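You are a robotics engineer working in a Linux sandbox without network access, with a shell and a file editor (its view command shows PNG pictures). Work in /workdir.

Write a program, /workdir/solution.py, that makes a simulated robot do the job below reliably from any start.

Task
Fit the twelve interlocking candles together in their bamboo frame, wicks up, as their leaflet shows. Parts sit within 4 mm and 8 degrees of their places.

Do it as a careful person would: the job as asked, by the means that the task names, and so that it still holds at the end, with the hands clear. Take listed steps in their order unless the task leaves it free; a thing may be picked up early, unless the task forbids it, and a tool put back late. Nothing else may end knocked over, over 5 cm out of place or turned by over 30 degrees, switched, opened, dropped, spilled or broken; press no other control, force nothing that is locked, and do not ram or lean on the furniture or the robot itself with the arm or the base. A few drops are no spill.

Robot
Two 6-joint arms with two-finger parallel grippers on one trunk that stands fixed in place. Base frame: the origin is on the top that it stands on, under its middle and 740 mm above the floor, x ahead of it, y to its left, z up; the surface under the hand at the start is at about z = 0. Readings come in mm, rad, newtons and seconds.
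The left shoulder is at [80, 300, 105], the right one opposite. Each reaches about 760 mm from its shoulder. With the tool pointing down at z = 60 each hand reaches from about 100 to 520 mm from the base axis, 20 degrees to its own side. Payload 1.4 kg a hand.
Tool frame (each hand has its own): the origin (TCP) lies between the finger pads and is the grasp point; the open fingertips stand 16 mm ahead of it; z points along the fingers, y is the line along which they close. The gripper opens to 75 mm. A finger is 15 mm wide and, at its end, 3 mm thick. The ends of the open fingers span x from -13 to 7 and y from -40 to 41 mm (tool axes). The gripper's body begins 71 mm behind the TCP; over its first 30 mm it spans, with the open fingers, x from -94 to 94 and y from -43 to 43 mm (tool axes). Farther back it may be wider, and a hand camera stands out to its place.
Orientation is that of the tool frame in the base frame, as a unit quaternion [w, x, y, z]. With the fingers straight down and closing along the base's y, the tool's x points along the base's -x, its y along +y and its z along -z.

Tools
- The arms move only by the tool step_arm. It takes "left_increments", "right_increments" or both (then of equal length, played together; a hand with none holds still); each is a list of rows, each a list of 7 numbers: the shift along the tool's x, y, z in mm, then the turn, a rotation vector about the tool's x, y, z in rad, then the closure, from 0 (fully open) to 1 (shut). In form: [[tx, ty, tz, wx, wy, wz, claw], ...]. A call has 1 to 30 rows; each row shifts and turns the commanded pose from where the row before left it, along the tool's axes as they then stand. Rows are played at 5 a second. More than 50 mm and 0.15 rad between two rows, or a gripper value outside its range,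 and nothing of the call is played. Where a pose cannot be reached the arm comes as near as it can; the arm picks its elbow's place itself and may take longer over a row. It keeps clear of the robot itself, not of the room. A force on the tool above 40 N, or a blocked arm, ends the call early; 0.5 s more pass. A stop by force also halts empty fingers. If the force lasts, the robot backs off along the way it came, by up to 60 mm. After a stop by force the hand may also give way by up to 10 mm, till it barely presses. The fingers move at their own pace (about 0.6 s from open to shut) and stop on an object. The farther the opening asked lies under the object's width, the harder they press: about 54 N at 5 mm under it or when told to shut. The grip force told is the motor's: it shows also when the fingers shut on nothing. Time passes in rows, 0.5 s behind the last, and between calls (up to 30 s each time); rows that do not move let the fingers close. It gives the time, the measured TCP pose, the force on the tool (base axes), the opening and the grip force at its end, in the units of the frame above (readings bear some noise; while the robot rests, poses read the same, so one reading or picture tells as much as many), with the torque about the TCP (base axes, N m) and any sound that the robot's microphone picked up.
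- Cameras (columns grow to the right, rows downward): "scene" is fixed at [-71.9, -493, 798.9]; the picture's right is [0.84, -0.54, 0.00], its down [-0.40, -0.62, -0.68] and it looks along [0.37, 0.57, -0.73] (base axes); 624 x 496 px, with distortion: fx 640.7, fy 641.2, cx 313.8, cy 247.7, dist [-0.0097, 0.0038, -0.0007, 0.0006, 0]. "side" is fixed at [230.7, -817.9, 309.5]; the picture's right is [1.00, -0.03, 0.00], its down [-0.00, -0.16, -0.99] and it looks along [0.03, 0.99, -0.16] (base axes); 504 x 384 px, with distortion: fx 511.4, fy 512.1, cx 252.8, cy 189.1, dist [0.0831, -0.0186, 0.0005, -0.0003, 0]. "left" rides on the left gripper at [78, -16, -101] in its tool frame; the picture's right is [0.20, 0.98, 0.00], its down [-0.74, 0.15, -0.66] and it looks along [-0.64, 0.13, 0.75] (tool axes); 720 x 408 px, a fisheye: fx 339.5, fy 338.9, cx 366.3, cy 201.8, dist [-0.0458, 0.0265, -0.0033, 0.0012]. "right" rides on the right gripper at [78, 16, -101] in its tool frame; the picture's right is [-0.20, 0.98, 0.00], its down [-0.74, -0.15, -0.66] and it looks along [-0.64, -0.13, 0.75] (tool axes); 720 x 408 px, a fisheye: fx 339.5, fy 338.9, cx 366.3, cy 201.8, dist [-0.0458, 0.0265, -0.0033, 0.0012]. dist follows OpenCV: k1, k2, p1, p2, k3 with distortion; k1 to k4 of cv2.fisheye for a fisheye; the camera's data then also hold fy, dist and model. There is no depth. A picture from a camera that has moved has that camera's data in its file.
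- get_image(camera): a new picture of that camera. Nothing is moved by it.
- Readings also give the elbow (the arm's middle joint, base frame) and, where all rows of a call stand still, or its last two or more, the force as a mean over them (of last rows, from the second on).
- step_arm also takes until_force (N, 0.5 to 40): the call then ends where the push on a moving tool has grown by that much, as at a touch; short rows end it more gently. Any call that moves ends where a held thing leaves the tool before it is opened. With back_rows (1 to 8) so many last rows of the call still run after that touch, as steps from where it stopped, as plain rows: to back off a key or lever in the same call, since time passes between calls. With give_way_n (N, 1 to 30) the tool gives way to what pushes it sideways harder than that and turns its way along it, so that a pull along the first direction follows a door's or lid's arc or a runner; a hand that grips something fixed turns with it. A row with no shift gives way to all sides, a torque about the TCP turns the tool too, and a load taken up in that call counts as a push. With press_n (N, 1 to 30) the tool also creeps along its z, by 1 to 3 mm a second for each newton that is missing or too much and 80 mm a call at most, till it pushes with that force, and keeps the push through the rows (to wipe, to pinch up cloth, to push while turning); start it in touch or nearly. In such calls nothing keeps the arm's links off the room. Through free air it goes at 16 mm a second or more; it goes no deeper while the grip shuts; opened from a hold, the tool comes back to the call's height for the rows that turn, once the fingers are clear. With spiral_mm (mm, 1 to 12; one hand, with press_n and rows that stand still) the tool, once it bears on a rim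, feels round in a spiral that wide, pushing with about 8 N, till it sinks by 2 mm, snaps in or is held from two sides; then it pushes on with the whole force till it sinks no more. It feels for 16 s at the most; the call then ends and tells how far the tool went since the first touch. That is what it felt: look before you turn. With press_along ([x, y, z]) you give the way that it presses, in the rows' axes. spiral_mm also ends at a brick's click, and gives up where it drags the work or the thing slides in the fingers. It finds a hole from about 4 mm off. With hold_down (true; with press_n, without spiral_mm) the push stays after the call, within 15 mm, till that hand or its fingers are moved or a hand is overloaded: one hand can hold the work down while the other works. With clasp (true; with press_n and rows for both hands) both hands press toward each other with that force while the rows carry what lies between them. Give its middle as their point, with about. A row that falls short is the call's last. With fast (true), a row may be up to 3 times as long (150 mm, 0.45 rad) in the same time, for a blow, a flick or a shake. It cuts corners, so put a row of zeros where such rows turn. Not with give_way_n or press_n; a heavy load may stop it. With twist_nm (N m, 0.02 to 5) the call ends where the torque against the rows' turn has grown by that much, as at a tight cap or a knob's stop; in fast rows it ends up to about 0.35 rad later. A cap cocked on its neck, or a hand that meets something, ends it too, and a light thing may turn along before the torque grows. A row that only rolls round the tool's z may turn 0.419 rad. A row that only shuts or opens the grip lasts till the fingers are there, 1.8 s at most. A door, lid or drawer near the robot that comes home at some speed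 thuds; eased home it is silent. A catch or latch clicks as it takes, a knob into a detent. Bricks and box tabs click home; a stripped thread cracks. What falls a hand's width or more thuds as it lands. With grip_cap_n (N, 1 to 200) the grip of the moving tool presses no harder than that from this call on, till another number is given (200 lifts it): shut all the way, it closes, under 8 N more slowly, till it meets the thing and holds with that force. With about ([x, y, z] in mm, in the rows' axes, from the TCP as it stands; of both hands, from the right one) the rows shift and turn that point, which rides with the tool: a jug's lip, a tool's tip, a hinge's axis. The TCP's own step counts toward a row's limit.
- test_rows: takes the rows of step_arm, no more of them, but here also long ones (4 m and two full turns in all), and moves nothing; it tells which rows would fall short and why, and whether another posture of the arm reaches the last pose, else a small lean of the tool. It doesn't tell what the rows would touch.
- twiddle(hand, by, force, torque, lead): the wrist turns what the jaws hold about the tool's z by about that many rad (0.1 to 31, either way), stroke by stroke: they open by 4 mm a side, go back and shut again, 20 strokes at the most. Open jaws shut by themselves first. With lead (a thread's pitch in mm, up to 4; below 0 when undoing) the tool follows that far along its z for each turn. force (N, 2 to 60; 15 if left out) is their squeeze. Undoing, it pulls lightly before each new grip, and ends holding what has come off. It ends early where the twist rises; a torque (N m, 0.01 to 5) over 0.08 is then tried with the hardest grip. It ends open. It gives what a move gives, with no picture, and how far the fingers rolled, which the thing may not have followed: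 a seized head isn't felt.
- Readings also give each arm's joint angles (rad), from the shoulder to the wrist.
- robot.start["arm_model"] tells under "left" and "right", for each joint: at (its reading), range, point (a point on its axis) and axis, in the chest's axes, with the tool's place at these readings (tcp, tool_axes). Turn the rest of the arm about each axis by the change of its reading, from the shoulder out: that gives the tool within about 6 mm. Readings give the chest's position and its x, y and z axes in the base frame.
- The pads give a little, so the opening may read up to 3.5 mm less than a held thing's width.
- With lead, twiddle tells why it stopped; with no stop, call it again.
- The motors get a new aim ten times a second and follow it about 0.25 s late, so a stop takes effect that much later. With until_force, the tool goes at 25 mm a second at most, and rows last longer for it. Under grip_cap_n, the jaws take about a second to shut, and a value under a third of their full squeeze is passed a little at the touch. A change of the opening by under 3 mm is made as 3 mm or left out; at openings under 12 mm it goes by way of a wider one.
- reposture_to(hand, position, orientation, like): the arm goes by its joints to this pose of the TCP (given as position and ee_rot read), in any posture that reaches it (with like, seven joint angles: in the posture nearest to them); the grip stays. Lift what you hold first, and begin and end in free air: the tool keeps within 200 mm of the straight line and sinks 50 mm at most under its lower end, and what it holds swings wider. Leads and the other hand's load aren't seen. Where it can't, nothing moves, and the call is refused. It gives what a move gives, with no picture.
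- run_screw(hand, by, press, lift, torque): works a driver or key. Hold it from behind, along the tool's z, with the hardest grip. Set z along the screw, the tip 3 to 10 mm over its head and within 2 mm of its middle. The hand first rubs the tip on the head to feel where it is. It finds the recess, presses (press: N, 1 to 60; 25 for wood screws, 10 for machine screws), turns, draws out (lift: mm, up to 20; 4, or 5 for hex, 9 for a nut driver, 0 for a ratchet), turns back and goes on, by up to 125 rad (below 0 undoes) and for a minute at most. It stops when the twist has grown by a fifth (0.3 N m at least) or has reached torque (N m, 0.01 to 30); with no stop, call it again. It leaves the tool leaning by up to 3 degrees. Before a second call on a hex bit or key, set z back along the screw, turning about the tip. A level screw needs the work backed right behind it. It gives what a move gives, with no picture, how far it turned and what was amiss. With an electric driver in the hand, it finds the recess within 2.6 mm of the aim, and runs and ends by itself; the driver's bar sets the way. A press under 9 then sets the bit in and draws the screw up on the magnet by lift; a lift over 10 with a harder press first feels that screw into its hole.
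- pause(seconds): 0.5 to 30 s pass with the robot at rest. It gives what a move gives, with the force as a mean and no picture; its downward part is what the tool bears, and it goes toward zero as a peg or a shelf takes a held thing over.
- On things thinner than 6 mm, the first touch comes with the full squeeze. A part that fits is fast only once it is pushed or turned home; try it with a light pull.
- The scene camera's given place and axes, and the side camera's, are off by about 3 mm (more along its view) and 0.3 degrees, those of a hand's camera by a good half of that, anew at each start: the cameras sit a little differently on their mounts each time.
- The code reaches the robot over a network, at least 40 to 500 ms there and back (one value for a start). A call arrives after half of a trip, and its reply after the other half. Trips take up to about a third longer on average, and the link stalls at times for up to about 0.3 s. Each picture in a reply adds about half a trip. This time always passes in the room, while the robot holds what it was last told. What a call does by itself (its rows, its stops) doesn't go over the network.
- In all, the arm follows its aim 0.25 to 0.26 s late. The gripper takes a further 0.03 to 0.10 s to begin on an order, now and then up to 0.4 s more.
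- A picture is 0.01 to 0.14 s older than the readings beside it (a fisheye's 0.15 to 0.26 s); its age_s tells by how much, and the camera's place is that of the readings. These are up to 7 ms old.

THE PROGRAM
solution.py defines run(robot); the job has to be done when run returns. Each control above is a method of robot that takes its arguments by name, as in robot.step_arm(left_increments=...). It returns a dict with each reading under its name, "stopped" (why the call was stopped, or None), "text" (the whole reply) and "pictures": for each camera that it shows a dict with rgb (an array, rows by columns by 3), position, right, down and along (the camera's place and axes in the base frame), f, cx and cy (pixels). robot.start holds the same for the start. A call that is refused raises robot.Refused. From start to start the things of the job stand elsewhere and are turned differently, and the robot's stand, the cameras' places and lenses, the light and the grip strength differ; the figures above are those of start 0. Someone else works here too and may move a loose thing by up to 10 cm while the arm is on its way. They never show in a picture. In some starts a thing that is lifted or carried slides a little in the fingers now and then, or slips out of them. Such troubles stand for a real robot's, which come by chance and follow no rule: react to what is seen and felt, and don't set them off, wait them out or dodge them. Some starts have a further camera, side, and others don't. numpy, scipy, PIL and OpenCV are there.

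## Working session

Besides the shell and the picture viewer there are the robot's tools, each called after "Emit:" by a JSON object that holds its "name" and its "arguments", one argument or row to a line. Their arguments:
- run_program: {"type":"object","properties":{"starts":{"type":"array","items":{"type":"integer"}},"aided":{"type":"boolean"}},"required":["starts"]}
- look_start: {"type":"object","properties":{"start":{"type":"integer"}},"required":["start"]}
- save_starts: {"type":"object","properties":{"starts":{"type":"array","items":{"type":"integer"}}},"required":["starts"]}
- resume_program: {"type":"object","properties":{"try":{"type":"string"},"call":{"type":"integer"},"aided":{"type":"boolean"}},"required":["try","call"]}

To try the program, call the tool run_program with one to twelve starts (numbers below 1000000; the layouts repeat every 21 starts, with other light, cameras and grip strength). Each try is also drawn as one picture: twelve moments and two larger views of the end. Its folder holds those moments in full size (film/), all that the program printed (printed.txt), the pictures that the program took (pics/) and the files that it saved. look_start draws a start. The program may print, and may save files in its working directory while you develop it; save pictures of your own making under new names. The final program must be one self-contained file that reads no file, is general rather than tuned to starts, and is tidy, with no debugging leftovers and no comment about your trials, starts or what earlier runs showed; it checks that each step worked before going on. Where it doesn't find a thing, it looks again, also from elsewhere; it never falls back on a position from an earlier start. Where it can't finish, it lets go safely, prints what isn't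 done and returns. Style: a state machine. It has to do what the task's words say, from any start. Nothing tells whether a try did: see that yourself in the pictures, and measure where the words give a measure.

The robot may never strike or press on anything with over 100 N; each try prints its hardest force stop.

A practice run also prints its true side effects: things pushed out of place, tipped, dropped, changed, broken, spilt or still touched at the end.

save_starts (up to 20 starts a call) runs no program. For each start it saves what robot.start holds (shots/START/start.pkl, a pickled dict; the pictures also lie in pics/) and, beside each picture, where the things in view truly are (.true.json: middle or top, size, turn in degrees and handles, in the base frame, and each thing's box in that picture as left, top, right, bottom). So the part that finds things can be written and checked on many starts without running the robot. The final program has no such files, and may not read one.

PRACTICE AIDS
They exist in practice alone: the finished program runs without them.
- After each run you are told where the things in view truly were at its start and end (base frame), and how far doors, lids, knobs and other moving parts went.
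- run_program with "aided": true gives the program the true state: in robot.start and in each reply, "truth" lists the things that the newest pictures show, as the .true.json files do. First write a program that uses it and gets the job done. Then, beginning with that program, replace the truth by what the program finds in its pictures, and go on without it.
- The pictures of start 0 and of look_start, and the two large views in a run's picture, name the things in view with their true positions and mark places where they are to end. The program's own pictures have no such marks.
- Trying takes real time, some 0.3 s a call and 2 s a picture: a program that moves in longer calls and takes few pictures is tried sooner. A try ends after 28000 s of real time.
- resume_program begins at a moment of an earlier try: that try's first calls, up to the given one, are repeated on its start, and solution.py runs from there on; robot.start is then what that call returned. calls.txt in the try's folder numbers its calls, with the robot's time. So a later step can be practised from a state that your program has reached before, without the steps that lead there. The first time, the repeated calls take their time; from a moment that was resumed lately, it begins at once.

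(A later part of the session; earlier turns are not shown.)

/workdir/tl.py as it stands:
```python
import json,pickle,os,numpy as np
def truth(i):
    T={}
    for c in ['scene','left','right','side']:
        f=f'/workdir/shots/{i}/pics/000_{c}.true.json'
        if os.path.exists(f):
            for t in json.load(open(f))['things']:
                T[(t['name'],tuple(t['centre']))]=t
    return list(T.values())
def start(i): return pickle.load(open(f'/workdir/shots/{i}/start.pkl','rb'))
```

View /workdir/v/a.png

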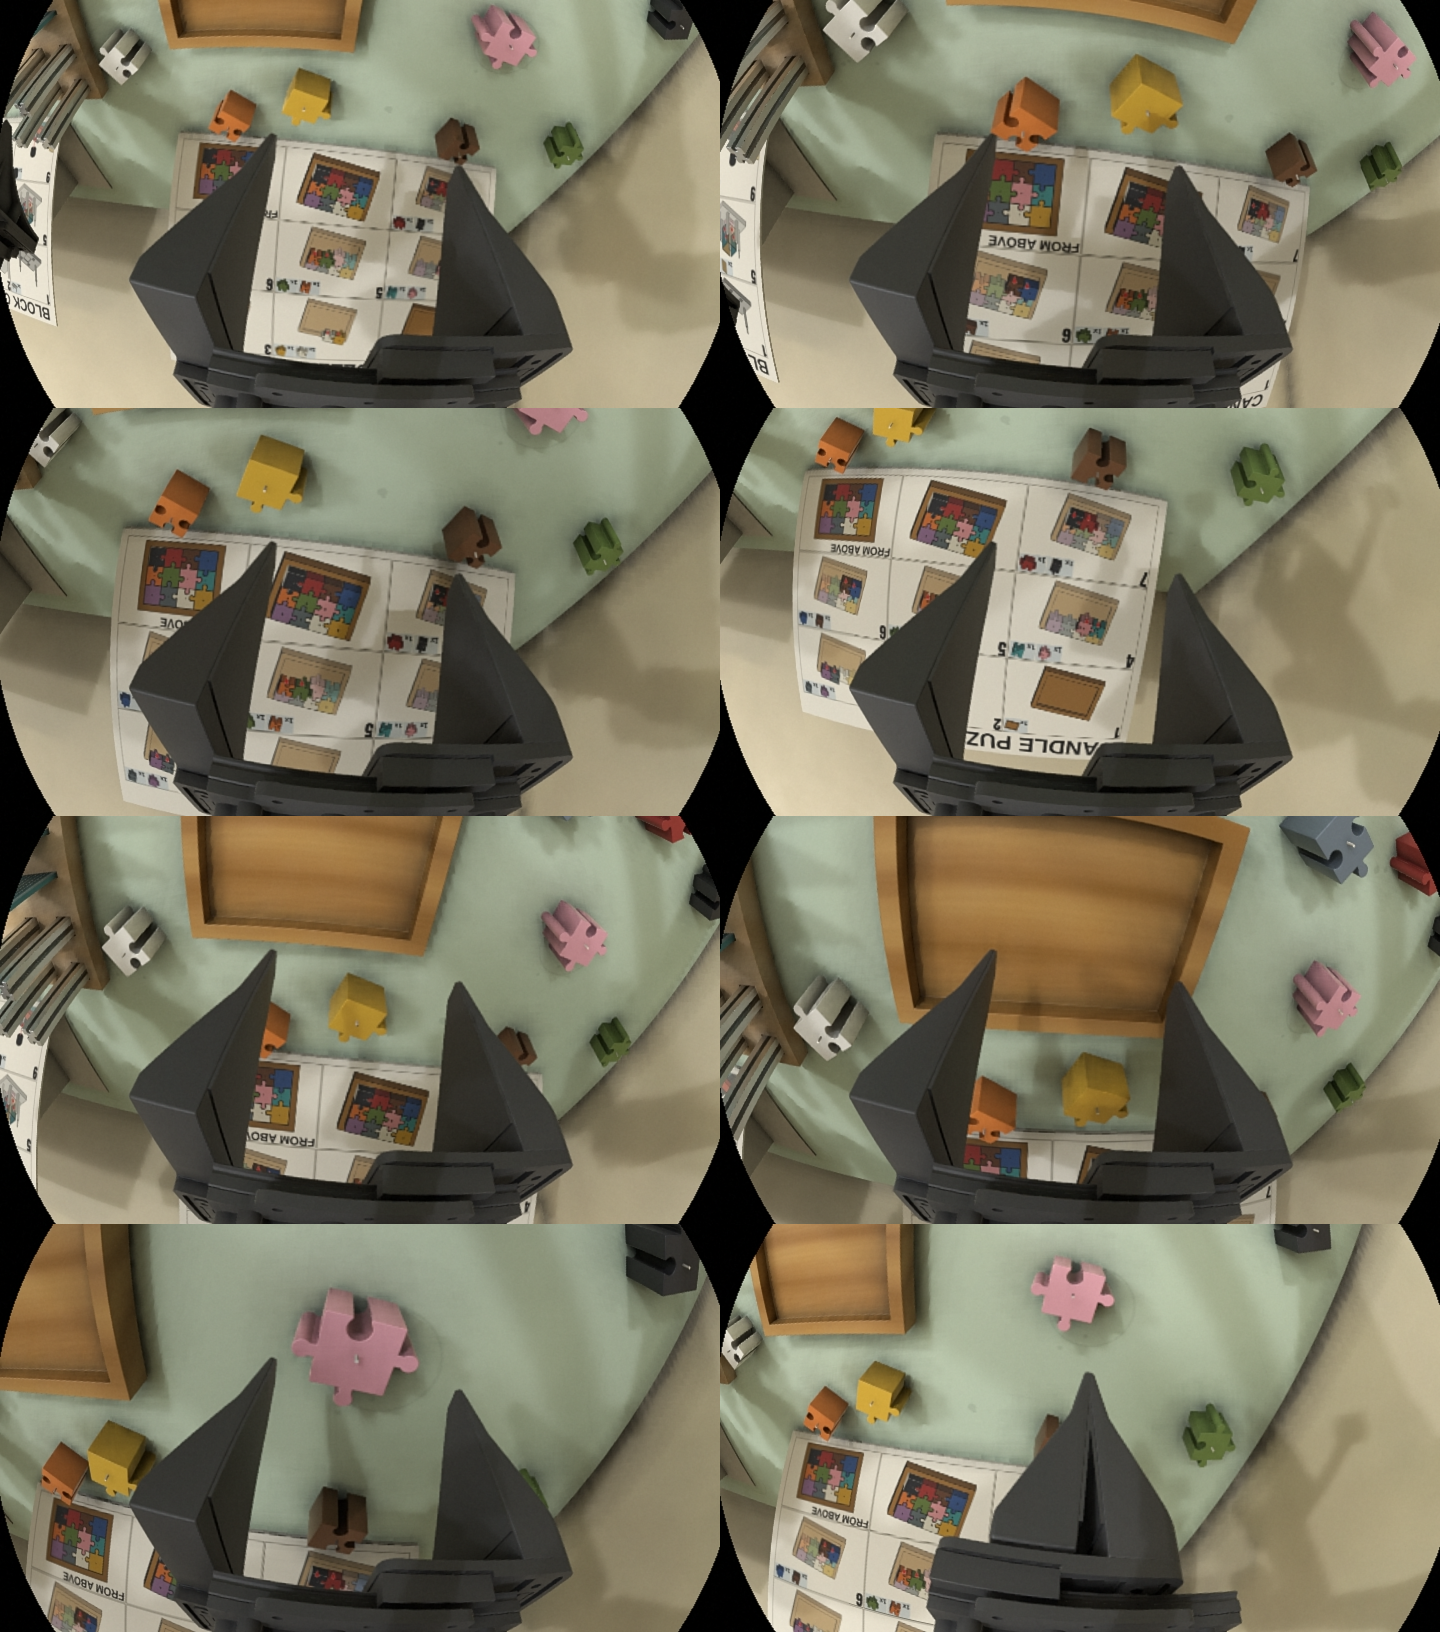

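View /workdir/v/b.png

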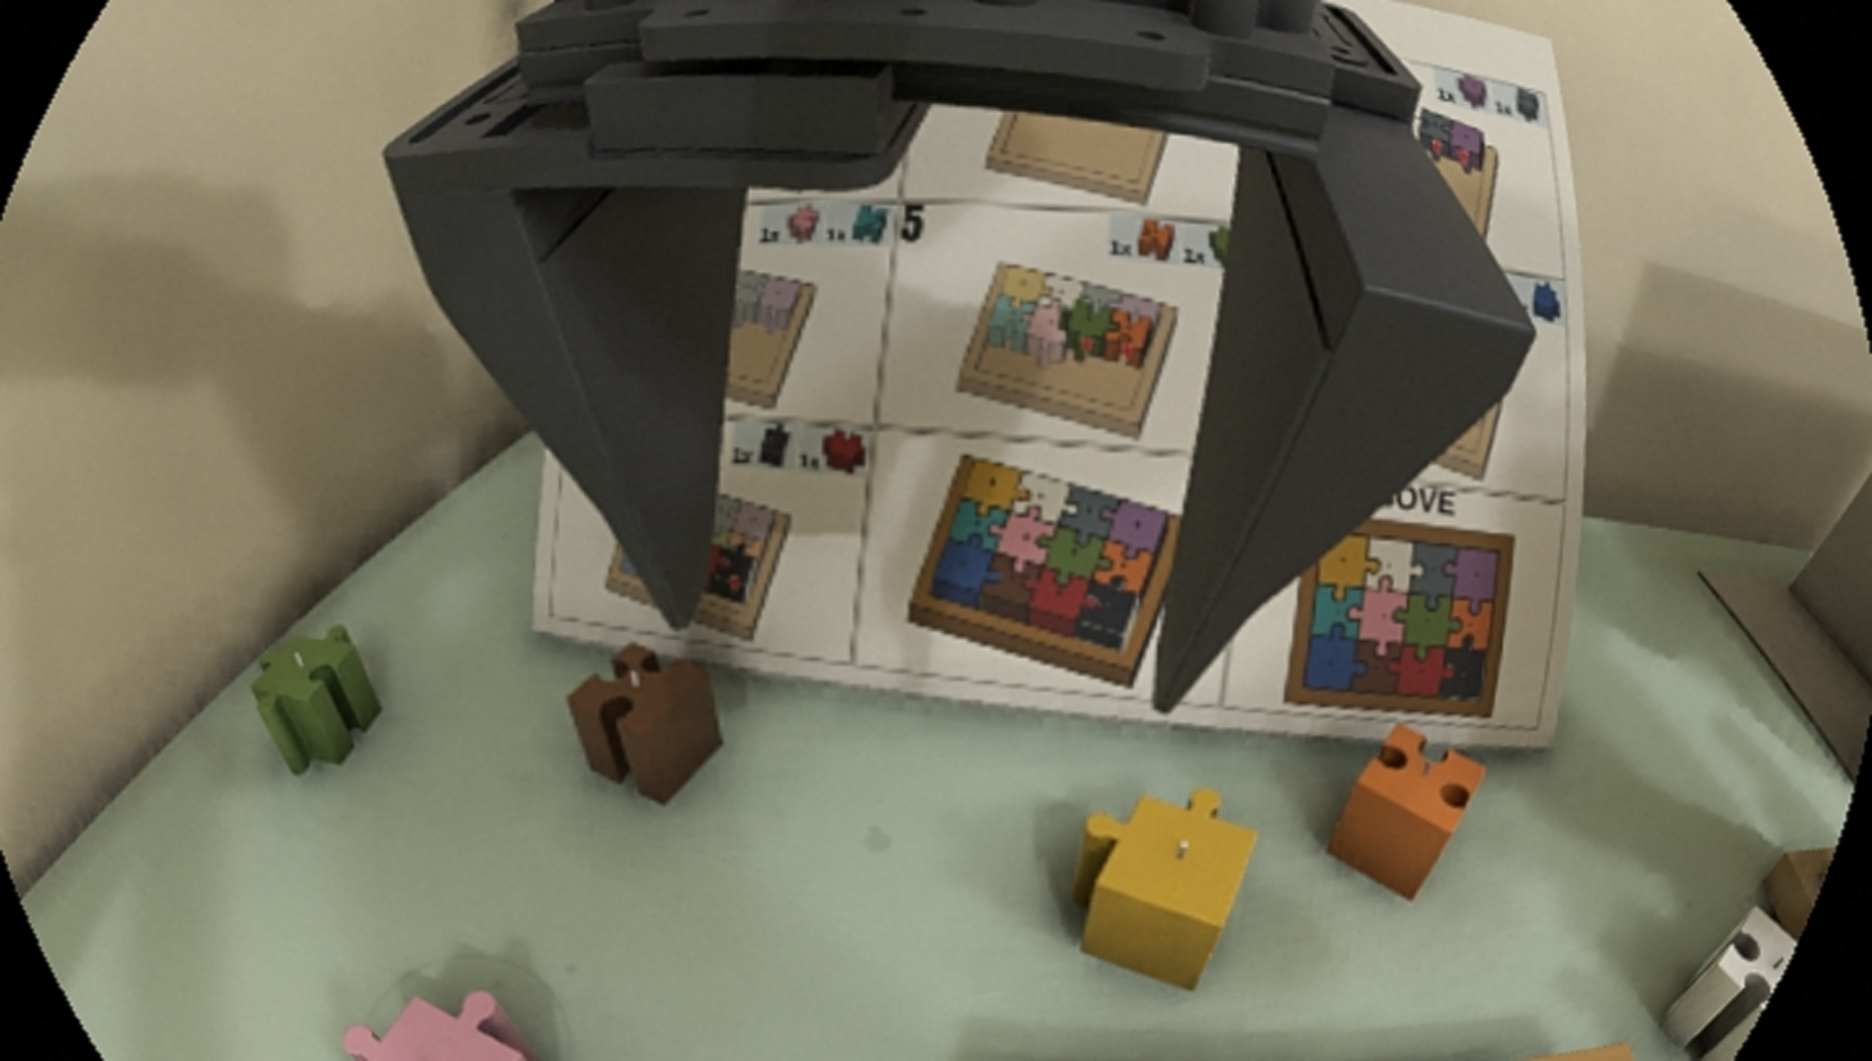

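```bash
cd /workdir
cat > exp_base.py <<'E'
import numpy as np, time, pickle
from scipy.spatial.transform import Rotation as Rot
def q2R(q): return Rot.from_quat([q[1],q[2],q[3],q[0]]).as_matrix()
DOWN=np.diag([-1.,1,-1])
def Rz(a): return Rot.from_euler('z',a,degrees=True).as_matrix()
def Ry(a): return Rot.from_euler('y',a,degrees=True).as_matrix()
def Rx(a): return Rot.from_euler('x',a,degrees=True).as_matrix()
def rows(p0,R0,p1,R1,g,step=40,turn=0.14):
    rv=Rot.from_matrix(R0.T@R1).as_rotvec()
    n=int(max(1,np.ceil(np.linalg.norm(p1-p0)/step),np.ceil(np.linalg.norm(rv)/turn)))
    out=[];R=R0
    for i in range(n):
        out.append(list(R.T@(p1-p0)/n)+list(rv/n)+[g]); R=R@Rot.from_rotvec(rv/n).as_matrix()
    return [[float(x) for x in r] for r in out]
LOG=[]
class Arm:
    def __init__(s,robot,h):
        s.robot=robot;s.h=h;s.r=robot.start;s.p,s.R=s.pose();s.g=0
    def pose(s): return np.array(s.r[s.h+'_position']),q2R(s.r[s.h+'_ee_rot'])
    def go(s,p,R,g=None,tag='',hold=0,step=40,**kw):
        if g is not None: s.g=g
        p=np.array(p,float)
        rr=rows(s.p,s.R,p,R,s.g,step)+[[0,0,0,0,0,0,s.g]]*hold
        for i in range(0,len(rr),30):
            s.r=s.robot.step_arm(**{s.h+'_increments':rr[i:i+30]},**kw)
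        s.p,s.R=p,R
        p1,R1=s.pose()
        LOG.append(dict(kind='go',tag=tag,h=s.h,p=p,R=R,r={k:v for k,v in s.r.items() if k!='pictures'}))
        if s.r['stopped'] or np.linalg.norm(p1-p)>8:
            print('OFF',tag,p,p1,s.r['stopped'],s.r[s.h+'_joint angles']); s.p,s.R=p1,R1
    def pic(s,tag='',cam=None):
        x=s.robot.get_image(camera=cam or s.h)
        LOG.append(dict(kind='pic',tag=tag,h=s.h,cam=cam or s.h,pic=x['pictures'][cam or s.h],truth=x.get('truth'),r={k:v for k,v in s.r.items() if k!='pictures'},p=s.p,R=s.R))
def save(): pickle.dump(LOG,open('log.pkl','wb'))
E
cat exp_base.py > solution.py; cat >> solution.py <<'E'
def run(robot):
    t0=time.time()
    L=Arm(robot,'left')
    T={t['name'].split()[0]:t for t in robot.start['truth']}
    L.go([400,297,120],DOWN)
    for n in ['black','red','grey','pink','green','brown','yellow','orange','blue','teal','purple','white']:
        c=np.array(T[n]['centre']); az=np.degrees(np.arctan2(c[1]-300,c[0]-60))
        for k,dy in enumerate((-60,0,60) if n not in('brown','yellow','orange','green','white') else (-25,25)):
            if n=='white': az=-20
            R=Rz(az+dy)@DOWN
            p=c*[1,1,0]+Rz(az+dy)@[18,0,0]+[0,0,75]
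            if n in('brown','yellow','orange','green','white'): p=c*[1,1,0]+[0,0,75]
            L.go(p,R,0,hold=1); L.pic(n)
    L.go([300,0,100],DOWN)
    for p,R in [([370,-19,100],DOWN),([321,-70,80],Rz(-90)@DOWN),([321,-19,70],Rz(-45)@DOWN),([280,-50,70],Rz(-130)@DOWN),([340,-19,70],DOWN)]:
        L.go(p,R,hold=1); L.pic('frame')
    print(time.time()-t0)
    p0=np.array([340.,-19,70])
    for ax in range(3):
        for d in [1,2,3,4,5,6,5,4,3,2,1,0,-1,-2,-3,-4,-3,-2,-1,0]:
            L.go(p0+np.eye(3)[ax]*d,DOWN,tag=f'step{ax}',hold=1); L.pic(f'step{ax}')
    print(time.time()-t0)
    save()
E
```

```text
(no output)
```

Emit:
{"name": "run_program", "arguments": {
  "starts": [0],
  "aided": true
}}

```text
start 0: the program ran to its end; ended at 186 s after 194 calls; force stops 0; side effects: none; picture: runs/004_start0/film.png
truly, at the start (base frame, mm): bamboo candle frame middle [321.0, -19.0, 13.0], turned 92.0 degrees; yellow interlocking candle middle [455.0, 35.0, 17.0], turned 72.0 degrees; white interlocking candle middle [400.0, -164.0, 17.0], turned -145.0 degrees; grey interlocking candle middle [235.0, 124.0, 17.0], turned 155.0 degrees; purple interlocking candle middle [120.0, -115.0, 17.0], turned -160.0 degrees; teal interlocking candle middle [190.0, -85.0, 17.0], turned -178.0 degrees; pink interlocking candle middle [342.0, 191.0, 17.0], turned 176.0 degrees; green interlocking candle middle [452.0, 352.0, 17.0], turned -173.0 degrees; orange interlocking candle middle [486.0, -48.0, 17.0], turned 144.0 degrees; blue interlocking candle middle [183.0, 22.0, 17.0], turned 71.0 degrees; brown interlocking candle middle [485.0, 204.0, 17.0], turned -13.0 degrees; red interlocking candle middle [200.0, 231.0, 17.0], turned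 -45.0 degrees; black interlocking candle middle [230.0, 348.0, 17.0], turned 120.0 degrees; corner post middle [390.0, -290.0, 55.0], turned -90.0 degrees; corner post middle [440.0, -290.0, 55.0], turned -90.0 degrees; corner post middle [390.0, -240.0, 55.0], turned -90.0 degrees
truly, at the end (base frame, mm): bamboo candle frame middle [321.0, -19.0, 13.0], turned 92.0 degrees; yellow interlocking candle middle [455.0, 35.0, 17.0], turned 72.0 degrees; white interlocking candle middle [400.0, -164.0, 17.0], turned -145.0 degrees; grey interlocking candle middle [235.0, 124.0, 17.0], turned 155.0 degrees; purple interlocking candle middle [120.0, -115.0, 17.0], turned -160.0 degrees; teal interlocking candle middle [190.0, -85.0, 17.0], turned -178.0 degrees; pink interlocking candle middle [342.0, 191.0, 17.0], turned 176.0 degrees; green interlocking candle middle [452.0, 352.0, 17.0], turned -173.0 degrees; orange interlocking candle middle [486.0, -48.0, 17.0], turned 144.0 degrees; blue interlocking candle middle [183.0, 22.0, 17.0], turned 71.0 degrees; brown interlocking candle middle [485.0, 204.0, 17.0], turned -13.0 degrees; red interlocking candle middle [200.0, 231.0, 17.0], turned -45.0 degrees; black interlocking candle middle [230.0, 348.0, 17.0], turned 120.0 degrees; corner post middle [390.0, -290.0, 55.0], turned -90.0 degrees; corner post middle [440.0, -290.0, 55.0], turned -90.0 degrees; corner post middle [390.0, -240.0, 55.0], turned -90.0 degrees
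OFF  [234.42552711 365.44748434  75.        ] [260.8 338.8  79.5] stopped in row 9 (left hand): the arm was blocked (forearm on something outside); the commanded pose is now the measured one [-0.436, -0.183, 0.0, 2.187, 1.077, 1.428, 0.637]
OFF  [485. 204.  75.] [499.9 208.4  68.7] None [0.248, 0.913, 0.0, 0.723, 1.456, 1.587, -0.389]
OFF  [485. 204.  75.] [494.4 207.   66.8] None [0.229, 0.915, 0.0, 0.728, 1.457, 1.585, -0.124]
OFF  [455.  35.  75.] [485.6 171.8  67. ] None [0.311, 0.915, 0.0, 0.726, 1.459, 1.58, -0.159]
OFF  [455.  35.  75.] [483.7 160.4  68. ] None [0.333, 0.916, 0.0, 0.717, 1.457, 1.581, -0.122]
OFF  [486. -48.  75.] [481.8 148.8  68.1] None [0.36, 0.922, 0.0, 0.709, 1.456, 1.58, -0.126]
OFF  [486. -48.  75.] [476.5 141.2  64.9] None [0.377, 0.923, 0.0, 0.717, 1.457, 1.58, -0.103]
OFF  [172.38604114   7.46232902  75.        ] [159.6  10.4  94.5] None [1.323, 0.269, 0.0, 1.639, 1.265, 1.524, -0.866]
OFF  [ 136.71586074 -121.67682557   75.        ] [ 115.5 -132.6   75.8] None [1.473, 0.913, 0.0, 0.7, 1.524, 1.566, -0.328]
OFF  [ 400. -164.   75.] [ 115.5 -132.7   75.8] None [1.473, 0.913, 0.0, 0.7, 1.524, 1.566, -0.328]
OFF  [ 400. -164.   75.] [ 115.5 -132.7   75.8] None [1.473, 0.913, 0.0, 0.7, 1.524, 1.566, -0.328]
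OFF  [370. -19. 100.] [357.5 -16.9  98.3] None [0.749, 0.794, 0.0, 0.819, 1.487, 1.574, 0.761]
OFF  [321. -70.  80.] [352.  -22.9  95.3] None [0.78, 0.817, 0.0, 0.791, 1.485, 1.573, 0.595]
OFF  [321. -19.  70.] [310.9  -8.2  70.4] None [0.874, 0.764, 0.0, 0.998, 1.436, 1.564, 0.096]
151.61987400054932
306.96122765541077
```

```bash
cd /workdir; ls runs/004_start0; python3 -c "
import pickle,numpy as np,cv2
L=pickle.load(open('runs/004_start0/log.pkl','rb'))
g=[l for l in L if l['kind']=='go']
for l in g[:4]: print(l['p'],l['r']['left_position'],l['r']['left_ft_force'],l['r']['left_elbow'],l['r']['left_joint angles'])
print(g[15]['r']['text'][:700])
print([x for x in g[17]['r']['text'].split('\n') if not x.startswith(('left_','right_','chest'))], list(g[17]['r']))
ims=[l['pic']['rgb'][:,:,::-1] for l in L if l['kind']=='pic' and not l['tag'].startswith('step')]
print(len(ims))
ims=[im[:260,180:560] for im in ims]
cv2.imwrite('v/a.png',np.vstack([np.hstack(ims[i:i+5]) for i in range(0,35,5)]))
for l in g:
    if l['tag'].startswith('step'): print(l['tag'],l['p'],l['r']['left_position'],l['r']['left_joint angles'],l['r']['left_ft_force'])
"
```

```text
calls.txt
film
film.png
log.pkl
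pics
printed.txt
solution.py
[400. 297. 120.] [400.4, 296.7, 119.8] [-1.4, 0.6, -2.2] [190.9, 299.0, 345.0] [0.007, 0.435, 0.0, 1.312, 1.388, 1.567, 0.007]
[242.89720111 335.44363892  75.        ] [242.2, 335.1, 74.1] [1.6, 0.1, 0.8] [27.9, 298.9, 364.0] [-0.021, -0.197, 0.0, 2.206, 1.14, 1.571, -0.789]
[247.32272823 352.89112326  75.        ] [246.5, 353.1, 74.1] [-0.9, 0.3, 0.3] [51.8, 298.0, 368.0] [-0.274, -0.106, 0.0, 2.129, 1.122, 1.573, -0.007]
[234.42552711 365.44748434  75.        ] [260.8, 338.8, 79.5] [-0.7, -4.3, -0.9] [35.0, 288.0, 364.9] [-0.436, -0.183, 0.0, 2.187, 1.077, 1.428, 0.637]
clock: 47.4
left_position: [499.9, 208.4, 68.7]
left_ee_rot: [0.025, 0.313, 0.949, 0.009]
left_ft_force: [-2.4, 0.7, -1.3]
left_torque: [-0.02, -0.17, 0.02]
left_width: 75.0
left_finger_force: 0.1
left_joint angles: [0.248, 0.913, 0.0, 0.723, 1.456, 1.587, -0.389]
left_elbow: [282.0, 244.1, 265.9]
right_position: [397.3, -297.8, 131.6]
right_ee_rot: [-0.002, 0.003, 1.0, 0.003]
right_ft_force: [0.1, 0.0, -0.1]
right_torque: [0.02, -0.01, -0.01]
right_width: 75.0
right_finger_force: 0.0
right_joint angles: [0.003, 0.435, 0.0, 1.267, 1.442, 1.566, 0.009]
right_elbow: [191.1, -300.1, 344.0]
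left joints allow a turn about the tool's z of: [1.571, -2.443]
chest position: [0.0, 0.1, 105.0]
chest ax
['clock: 50.4', 'left hand out of reach, approached as far as the arm can: row 2 (row 2: joint 4 at its end (1 is at the shoulder); short by 36.0 mm and 0.14 rad)', "left joints allow a turn about the tool's z of: [1.92, -2.269]", 'hardest press of base, trunk or arm so far: 34 N', 'stops so far: 1'] ['stopped', 'text', 'clock', 'left_position', 'left_ee_rot', 'left_ft_force', 'left_torque', 'left_width', 'left_finger_force', 'left_joint angles', 'left_elbow', 'left hand out of reach, approached as far as the arm can', 'right_position', 'right_ee_rot', 'right_ft_force', 'right_torque', 'right_width', 'right_finger_force', 'right_joint angles', 'right_elbow', "left joints allow a turn about the tool's z of", 'chest position', 'chest axes', 'hardest press of base, trunk or arm so far', 'stops so far', 'truth']
36
step0 [341. -19.  70.] [341.5, -20.4, 71.6] [0.778, 0.77, 0.0, 0.972, 1.391, 1.571, 0.761] [-3.1, 1.5, -1.2]
step0 [342. -19.  70.] [342.5, -20.0, 71.6] [0.777, 0.77, 0.0, 0.97, 1.391, 1.571, 0.759] [-1.9, 1.6, 0.1]
step0 [343. -19.  70.] [343.6, -21.2, 72.6] [0.777, 0.773, 0.0, 0.962, 1.393, 1.571, 0.759] [-1.1, 1.9, -1.2]
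step0 [344. -19.  70.] [344.3, -20.9, 72.1] [0.775, 0.775, 0.0, 0.96, 1.393, 1.571, 0.759] [-2.0, 1.6, -0.3]
step0 [345. -19.  70.] [345.4, -20.8, 71.8] [0.773, 0.778, 0.0, 0.955, 1.395, 1.571, 0.759] [-1.2, 1.3, -0.6]
step0 [346. -19.  70.] [347.4, -21.7, 71.8] [0.771, 0.787, 0.0, 0.939, 1.4, 1.571, 0.759] [-2.2, 1.6, -0.7]
step0 [345. -19.  70.] [346.7, -22.1, 71.6] [0.773, 0.787, 0.0, 0.941, 1.4, 1.571, 0.759] [0.6, -1.1, 0.7]
step0 [344. -19.  70.] [345.0, -21.5, 70.7] [0.775, 0.787, 0.0, 0.948, 1.4, 1.571, 0.759] [1.6, -2.5, -0.3]
step0 [343. -19.  70.] [343.0, -20.1, 70.2] [0.775, 0.78, 0.0, 0.96, 1.398, 1.571, 0.759] [1.8, -1.9, 0.4]
step0 [342. -19.  70.] [342.2, -20.0, 70.0] [0.777, 0.778, 0.0, 0.965, 1.396, 1.571, 0.761] [1.9, -2.0, -0.1]
step0 [341. -19.  70.] [341.3, -19.7, 69.8] [0.778, 0.773, 0.0, 0.972, 1.395, 1.571, 0.761] [1.3, -1.1, 0.2]
step0 [340. -19.  70.] [339.8, -19.5, 69.8] [0.78, 0.77, 0.0, 0.981, 1.391, 1.571, 0.761] [1.3, -1.6, 1.1]
step0 [339. -19.  70.] [338.8, -19.0, 69.4] [0.78, 0.763, 0.0, 0.991, 1.386, 1.571, 0.763] [2.6, -2.7, 0.2]
step0 [338. -19.  70.] [337.8, -19.9, 69.7] [0.784, 0.763, 0.0, 0.991, 1.386, 1.571, 0.764] [-0.1, 0.3, 0.3]
step0 [337. -19.  70.] [337.1, -19.6, 70.6] [0.784, 0.757, 0.0, 0.998, 1.384, 1.571, 0.766] [1.7, -1.2, 0.4]
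step0 [336. -19.  70.] [336.0, -19.0, 70.3] [0.785, 0.752, 0.0, 1.007, 1.381, 1.571, 0.766] [3.1, -1.5, 0.3]
step0 [337. -19.  70.] [336.6, -19.7, 70.8] [0.785, 0.752, 0.0, 1.004, 1.381, 1.571, 0.766] [-1.3, 1.6, 0.2]
step0 [338. -19.  70.] [338.0, -20.2, 72.1] [0.784, 0.754, 0.0, 0.998, 1.381, 1.571, 0.766] [-1.2, 1.9, -1.2]
step0 [339. -19.  70.] [339.7, -20.7, 72.6] [0.782, 0.757, 0.0, 0.99, 1.382, 1.571, 0.766] [-1.3, 2.0, 0.0]
step0 [340. -19.  70.] [340.1, -20.7, 72.1] [0.78, 0.759, 0.0, 0.986, 1.382, 1.571, 0.766] [-2.0, 2.3, -0.4]
step1 [340. -18.  70.] [340.4, -20.4, 72.2] [0.78, 0.761, 0.0, 0.986, 1.384, 1.571, 0.766] [1.3, -2.0, -0.4]
step1 [340. -17.  70.] [340.1, -18.7, 70.6] [0.777, 0.761, 0.0, 0.991, 1.384, 1.571, 0.764] [-0.8, 0.5, -1.1]
step1 [340. -16.  70.] [340.3, -17.9, 70.7] [0.777, 0.759, 0.0, 0.993, 1.384, 1.571, 0.764] [0.6, -0.8, 0.6]
step1 [340. -15.  70.] [340.1, -16.9, 70.5] [0.775, 0.757, 0.0, 1.0, 1.384, 1.571, 0.764] [2.9, -2.6, -0.3]
step1 [340. -14.  70.] [339.6, -15.8, 70.3] [0.773, 0.752, 0.0, 1.009, 1.381, 1.571, 0.764] [2.0, -3.2, 0.9]
step1 [340. -13.  70.] [339.3, -14.3, 70.3] [0.771, 0.745, 0.0, 1.021, 1.375, 1.571, 0.763] [1.5, -2.6, 0.7]
step1 [340. -14.  70.] [340.1, -15.3, 71.1] [0.771, 0.745, 0.0, 1.014, 1.375, 1.571, 0.763] [-1.0, 0.7, 0.1]
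step1 [340. -15.  70.] [340.1, -16.5, 71.8] [0.773, 0.747, 0.0, 1.011, 1.375, 1.571, 0.764] [-1.6, 1.7, -1.8]
step1 [340. -16.  70.] [340.4, -17.8, 71.5] [0.775, 0.75, 0.0, 1.005, 1.375, 1.571, 0.764] [-1.8, 1.9, -0.3]
step1 [340. -17.  70.] [340.4, -17.9, 71.5] [0.775, 0.75, 0.0, 1.004, 1.375, 1.571, 0.764] [-1.9, 1.9, -1.0]
step1 [340. -18.  70.] [341.1, -20.0, 72.4] [0.778, 0.759, 0.0, 0.988, 1.382, 1.571, 0.764] [-1.6, 1.9, -0.1]
step1 [340. -19.  70.] [341.5, -21.1, 71.8] [0.78, 0.764, 0.0, 0.979, 1.384, 1.571, 0.764] [-1.6, 2.9, -0.1]
step1 [340. -20.  70.] [341.5, -21.2, 71.8] [0.78, 0.764, 0.0, 0.979, 1.384, 1.571, 0.764] [-1.8, 1.7, -1.0]
step1 [340. -21.  70.] [341.3, -22.9, 71.3] [0.782, 0.77, 0.0, 0.97, 1.386, 1.571, 0.766] [-1.3, 1.0, -1.4]
step1 [340. -22.  70.] [340.9, -23.2, 72.3] [0.784, 0.771, 0.0, 0.967, 1.389, 1.571, 0.766] [-2.3, 2.1, -1.7]
step1 [340. -23.  70.] [341.2, -24.2, 72.1] [0.785, 0.777, 0.0, 0.958, 1.393, 1.571, 0.766] [-1.7, 2.1, -0.9]
step1 [340. -22.  70.] [341.2, -24.2, 72.1] [0.785, 0.777, 0.0, 0.958, 1.393, 1.571, 0.766] [-1.5, 2.0, -0.1]
step1 [340. -21.  70.] [340.5, -22.3, 70.2] [0.784, 0.775, 0.0, 0.969, 1.393, 1.571, 0.766] [1.5, -1.1, 0.2]
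step1 [340. -20.  70.] [340.5, -22.0, 70.2] [0.782, 0.775, 0.0, 0.969, 1.393, 1.571, 0.766] [3.0, -1.5, 0.7]
step1 [340. -19.  70.] [339.7, -20.0, 69.8] [0.78, 0.768, 0.0, 0.983, 1.389, 1.571, 0.766] [1.8, -1.9, 1.4]
step2 [340. -19.  71.] [339.8, -19.8, 69.9] [0.78, 0.768, 0.0, 0.983, 1.391, 1.571, 0.766] [0.5, -1.3, 0.9]
step2 [340. -19.  72.] [340.3, -20.3, 71.0] [0.78, 0.768, 0.0, 0.977, 1.391, 1.571, 0.766] [-0.7, 0.4, -0.2]
step2 [340. -19.  73.] [340.7, -20.2, 71.8] [0.78, 0.768, 0.0, 0.976, 1.393, 1.571, 0.766] [0.0, -0.5, -0.4]
step2 [340. -19.  74.] [341.1, -21.3, 74.5] [0.78, 0.768, 0.0, 0.963, 1.4, 1.571, 0.766] [-1.7, 0.4, -0.8]
step2 [340. -19.  75.] [341.0, -21.0, 75.5] [0.78, 0.768, 0.0, 0.96, 1.405, 1.571, 0.766] [-0.6, -0.4, -0.8]
step2 [340. -19.  76.] [341.0, -21.1, 75.5] [0.78, 0.768, 0.0, 0.96, 1.405, 1.571, 0.766] [-0.3, 0.6, -0.4]
step2 [340. -19.  75.] [341.1, -21.1, 75.6] [0.78, 0.768, 0.0, 0.958, 1.405, 1.571, 0.766] [-0.9, 0.0, -0.5]
step2 [340. -19.  74.] [340.5, -21.0, 74.8] [0.78, 0.768, 0.0, 0.962, 1.403, 1.571, 0.766] [0.5, -0.5, 0.7]
step2 [340. -19.  73.] [340.3, -20.6, 74.4] [0.78, 0.768, 0.0, 0.963, 1.403, 1.571, 0.766] [-0.5, 0.2, -0.9]
step2 [340. -19.  72.] [340.2, -20.5, 73.4] [0.78, 0.768, 0.0, 0.969, 1.4, 1.571, 0.766] [0.4, -1.2, 0.6]
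step2 [340. -19.  71.] [340.3, -20.4, 72.0] [0.78, 0.768, 0.0, 0.974, 1.395, 1.571, 0.766] [1.2, -1.0, 0.2]
step2 [340. -19.  70.] [340.5, -20.2, 70.9] [0.78, 0.768, 0.0, 0.977, 1.391, 1.571, 0.766] [0.2, -0.5, 0.7]
step2 [340. -19.  69.] [339.7, -19.3, 68.5] [0.78, 0.766, 0.0, 0.99, 1.384, 1.571, 0.766] [1.9, -1.7, 0.2]
step2 [340. -19.  68.] [339.6, -19.2, 68.5] [0.78, 0.766, 0.0, 0.991, 1.384, 1.571, 0.766] [1.8, -2.2, 1.1]
step2 [340. -19.  67.] [339.5, -19.6, 67.3] [0.78, 0.766, 0.0, 0.997, 1.379, 1.571, 0.766] [0.9, -1.8, 0.5]
step2 [340. -19.  66.] [339.6, -19.5, 66.0] [0.78, 0.766, 0.0, 1.002, 1.374, 1.571, 0.766] [2.2, -1.8, 0.7]
step2 [340. -19.  67.] [339.3, -20.3, 66.5] [0.782, 0.766, 0.0, 1.0, 1.374, 1.571, 0.766] [-0.8, -0.3, -1.1]
step2 [340. -19.  68.] [340.1, -20.2, 67.4] [0.78, 0.766, 0.0, 0.997, 1.374, 1.571, 0.766] [-0.5, 0.6, -0.1]
step2 [340. -19.  69.] [340.8, -20.5, 68.8] [0.78, 0.764, 0.0, 0.991, 1.375, 1.571, 0.766] [0.0, 0.6, -0.8]
step2 [340. -19.  70.] [340.9, -20.9, 70.1] [0.78, 0.764, 0.0, 0.984, 1.381, 1.571, 0.766] [-0.3, 1.1, -0.6]
```

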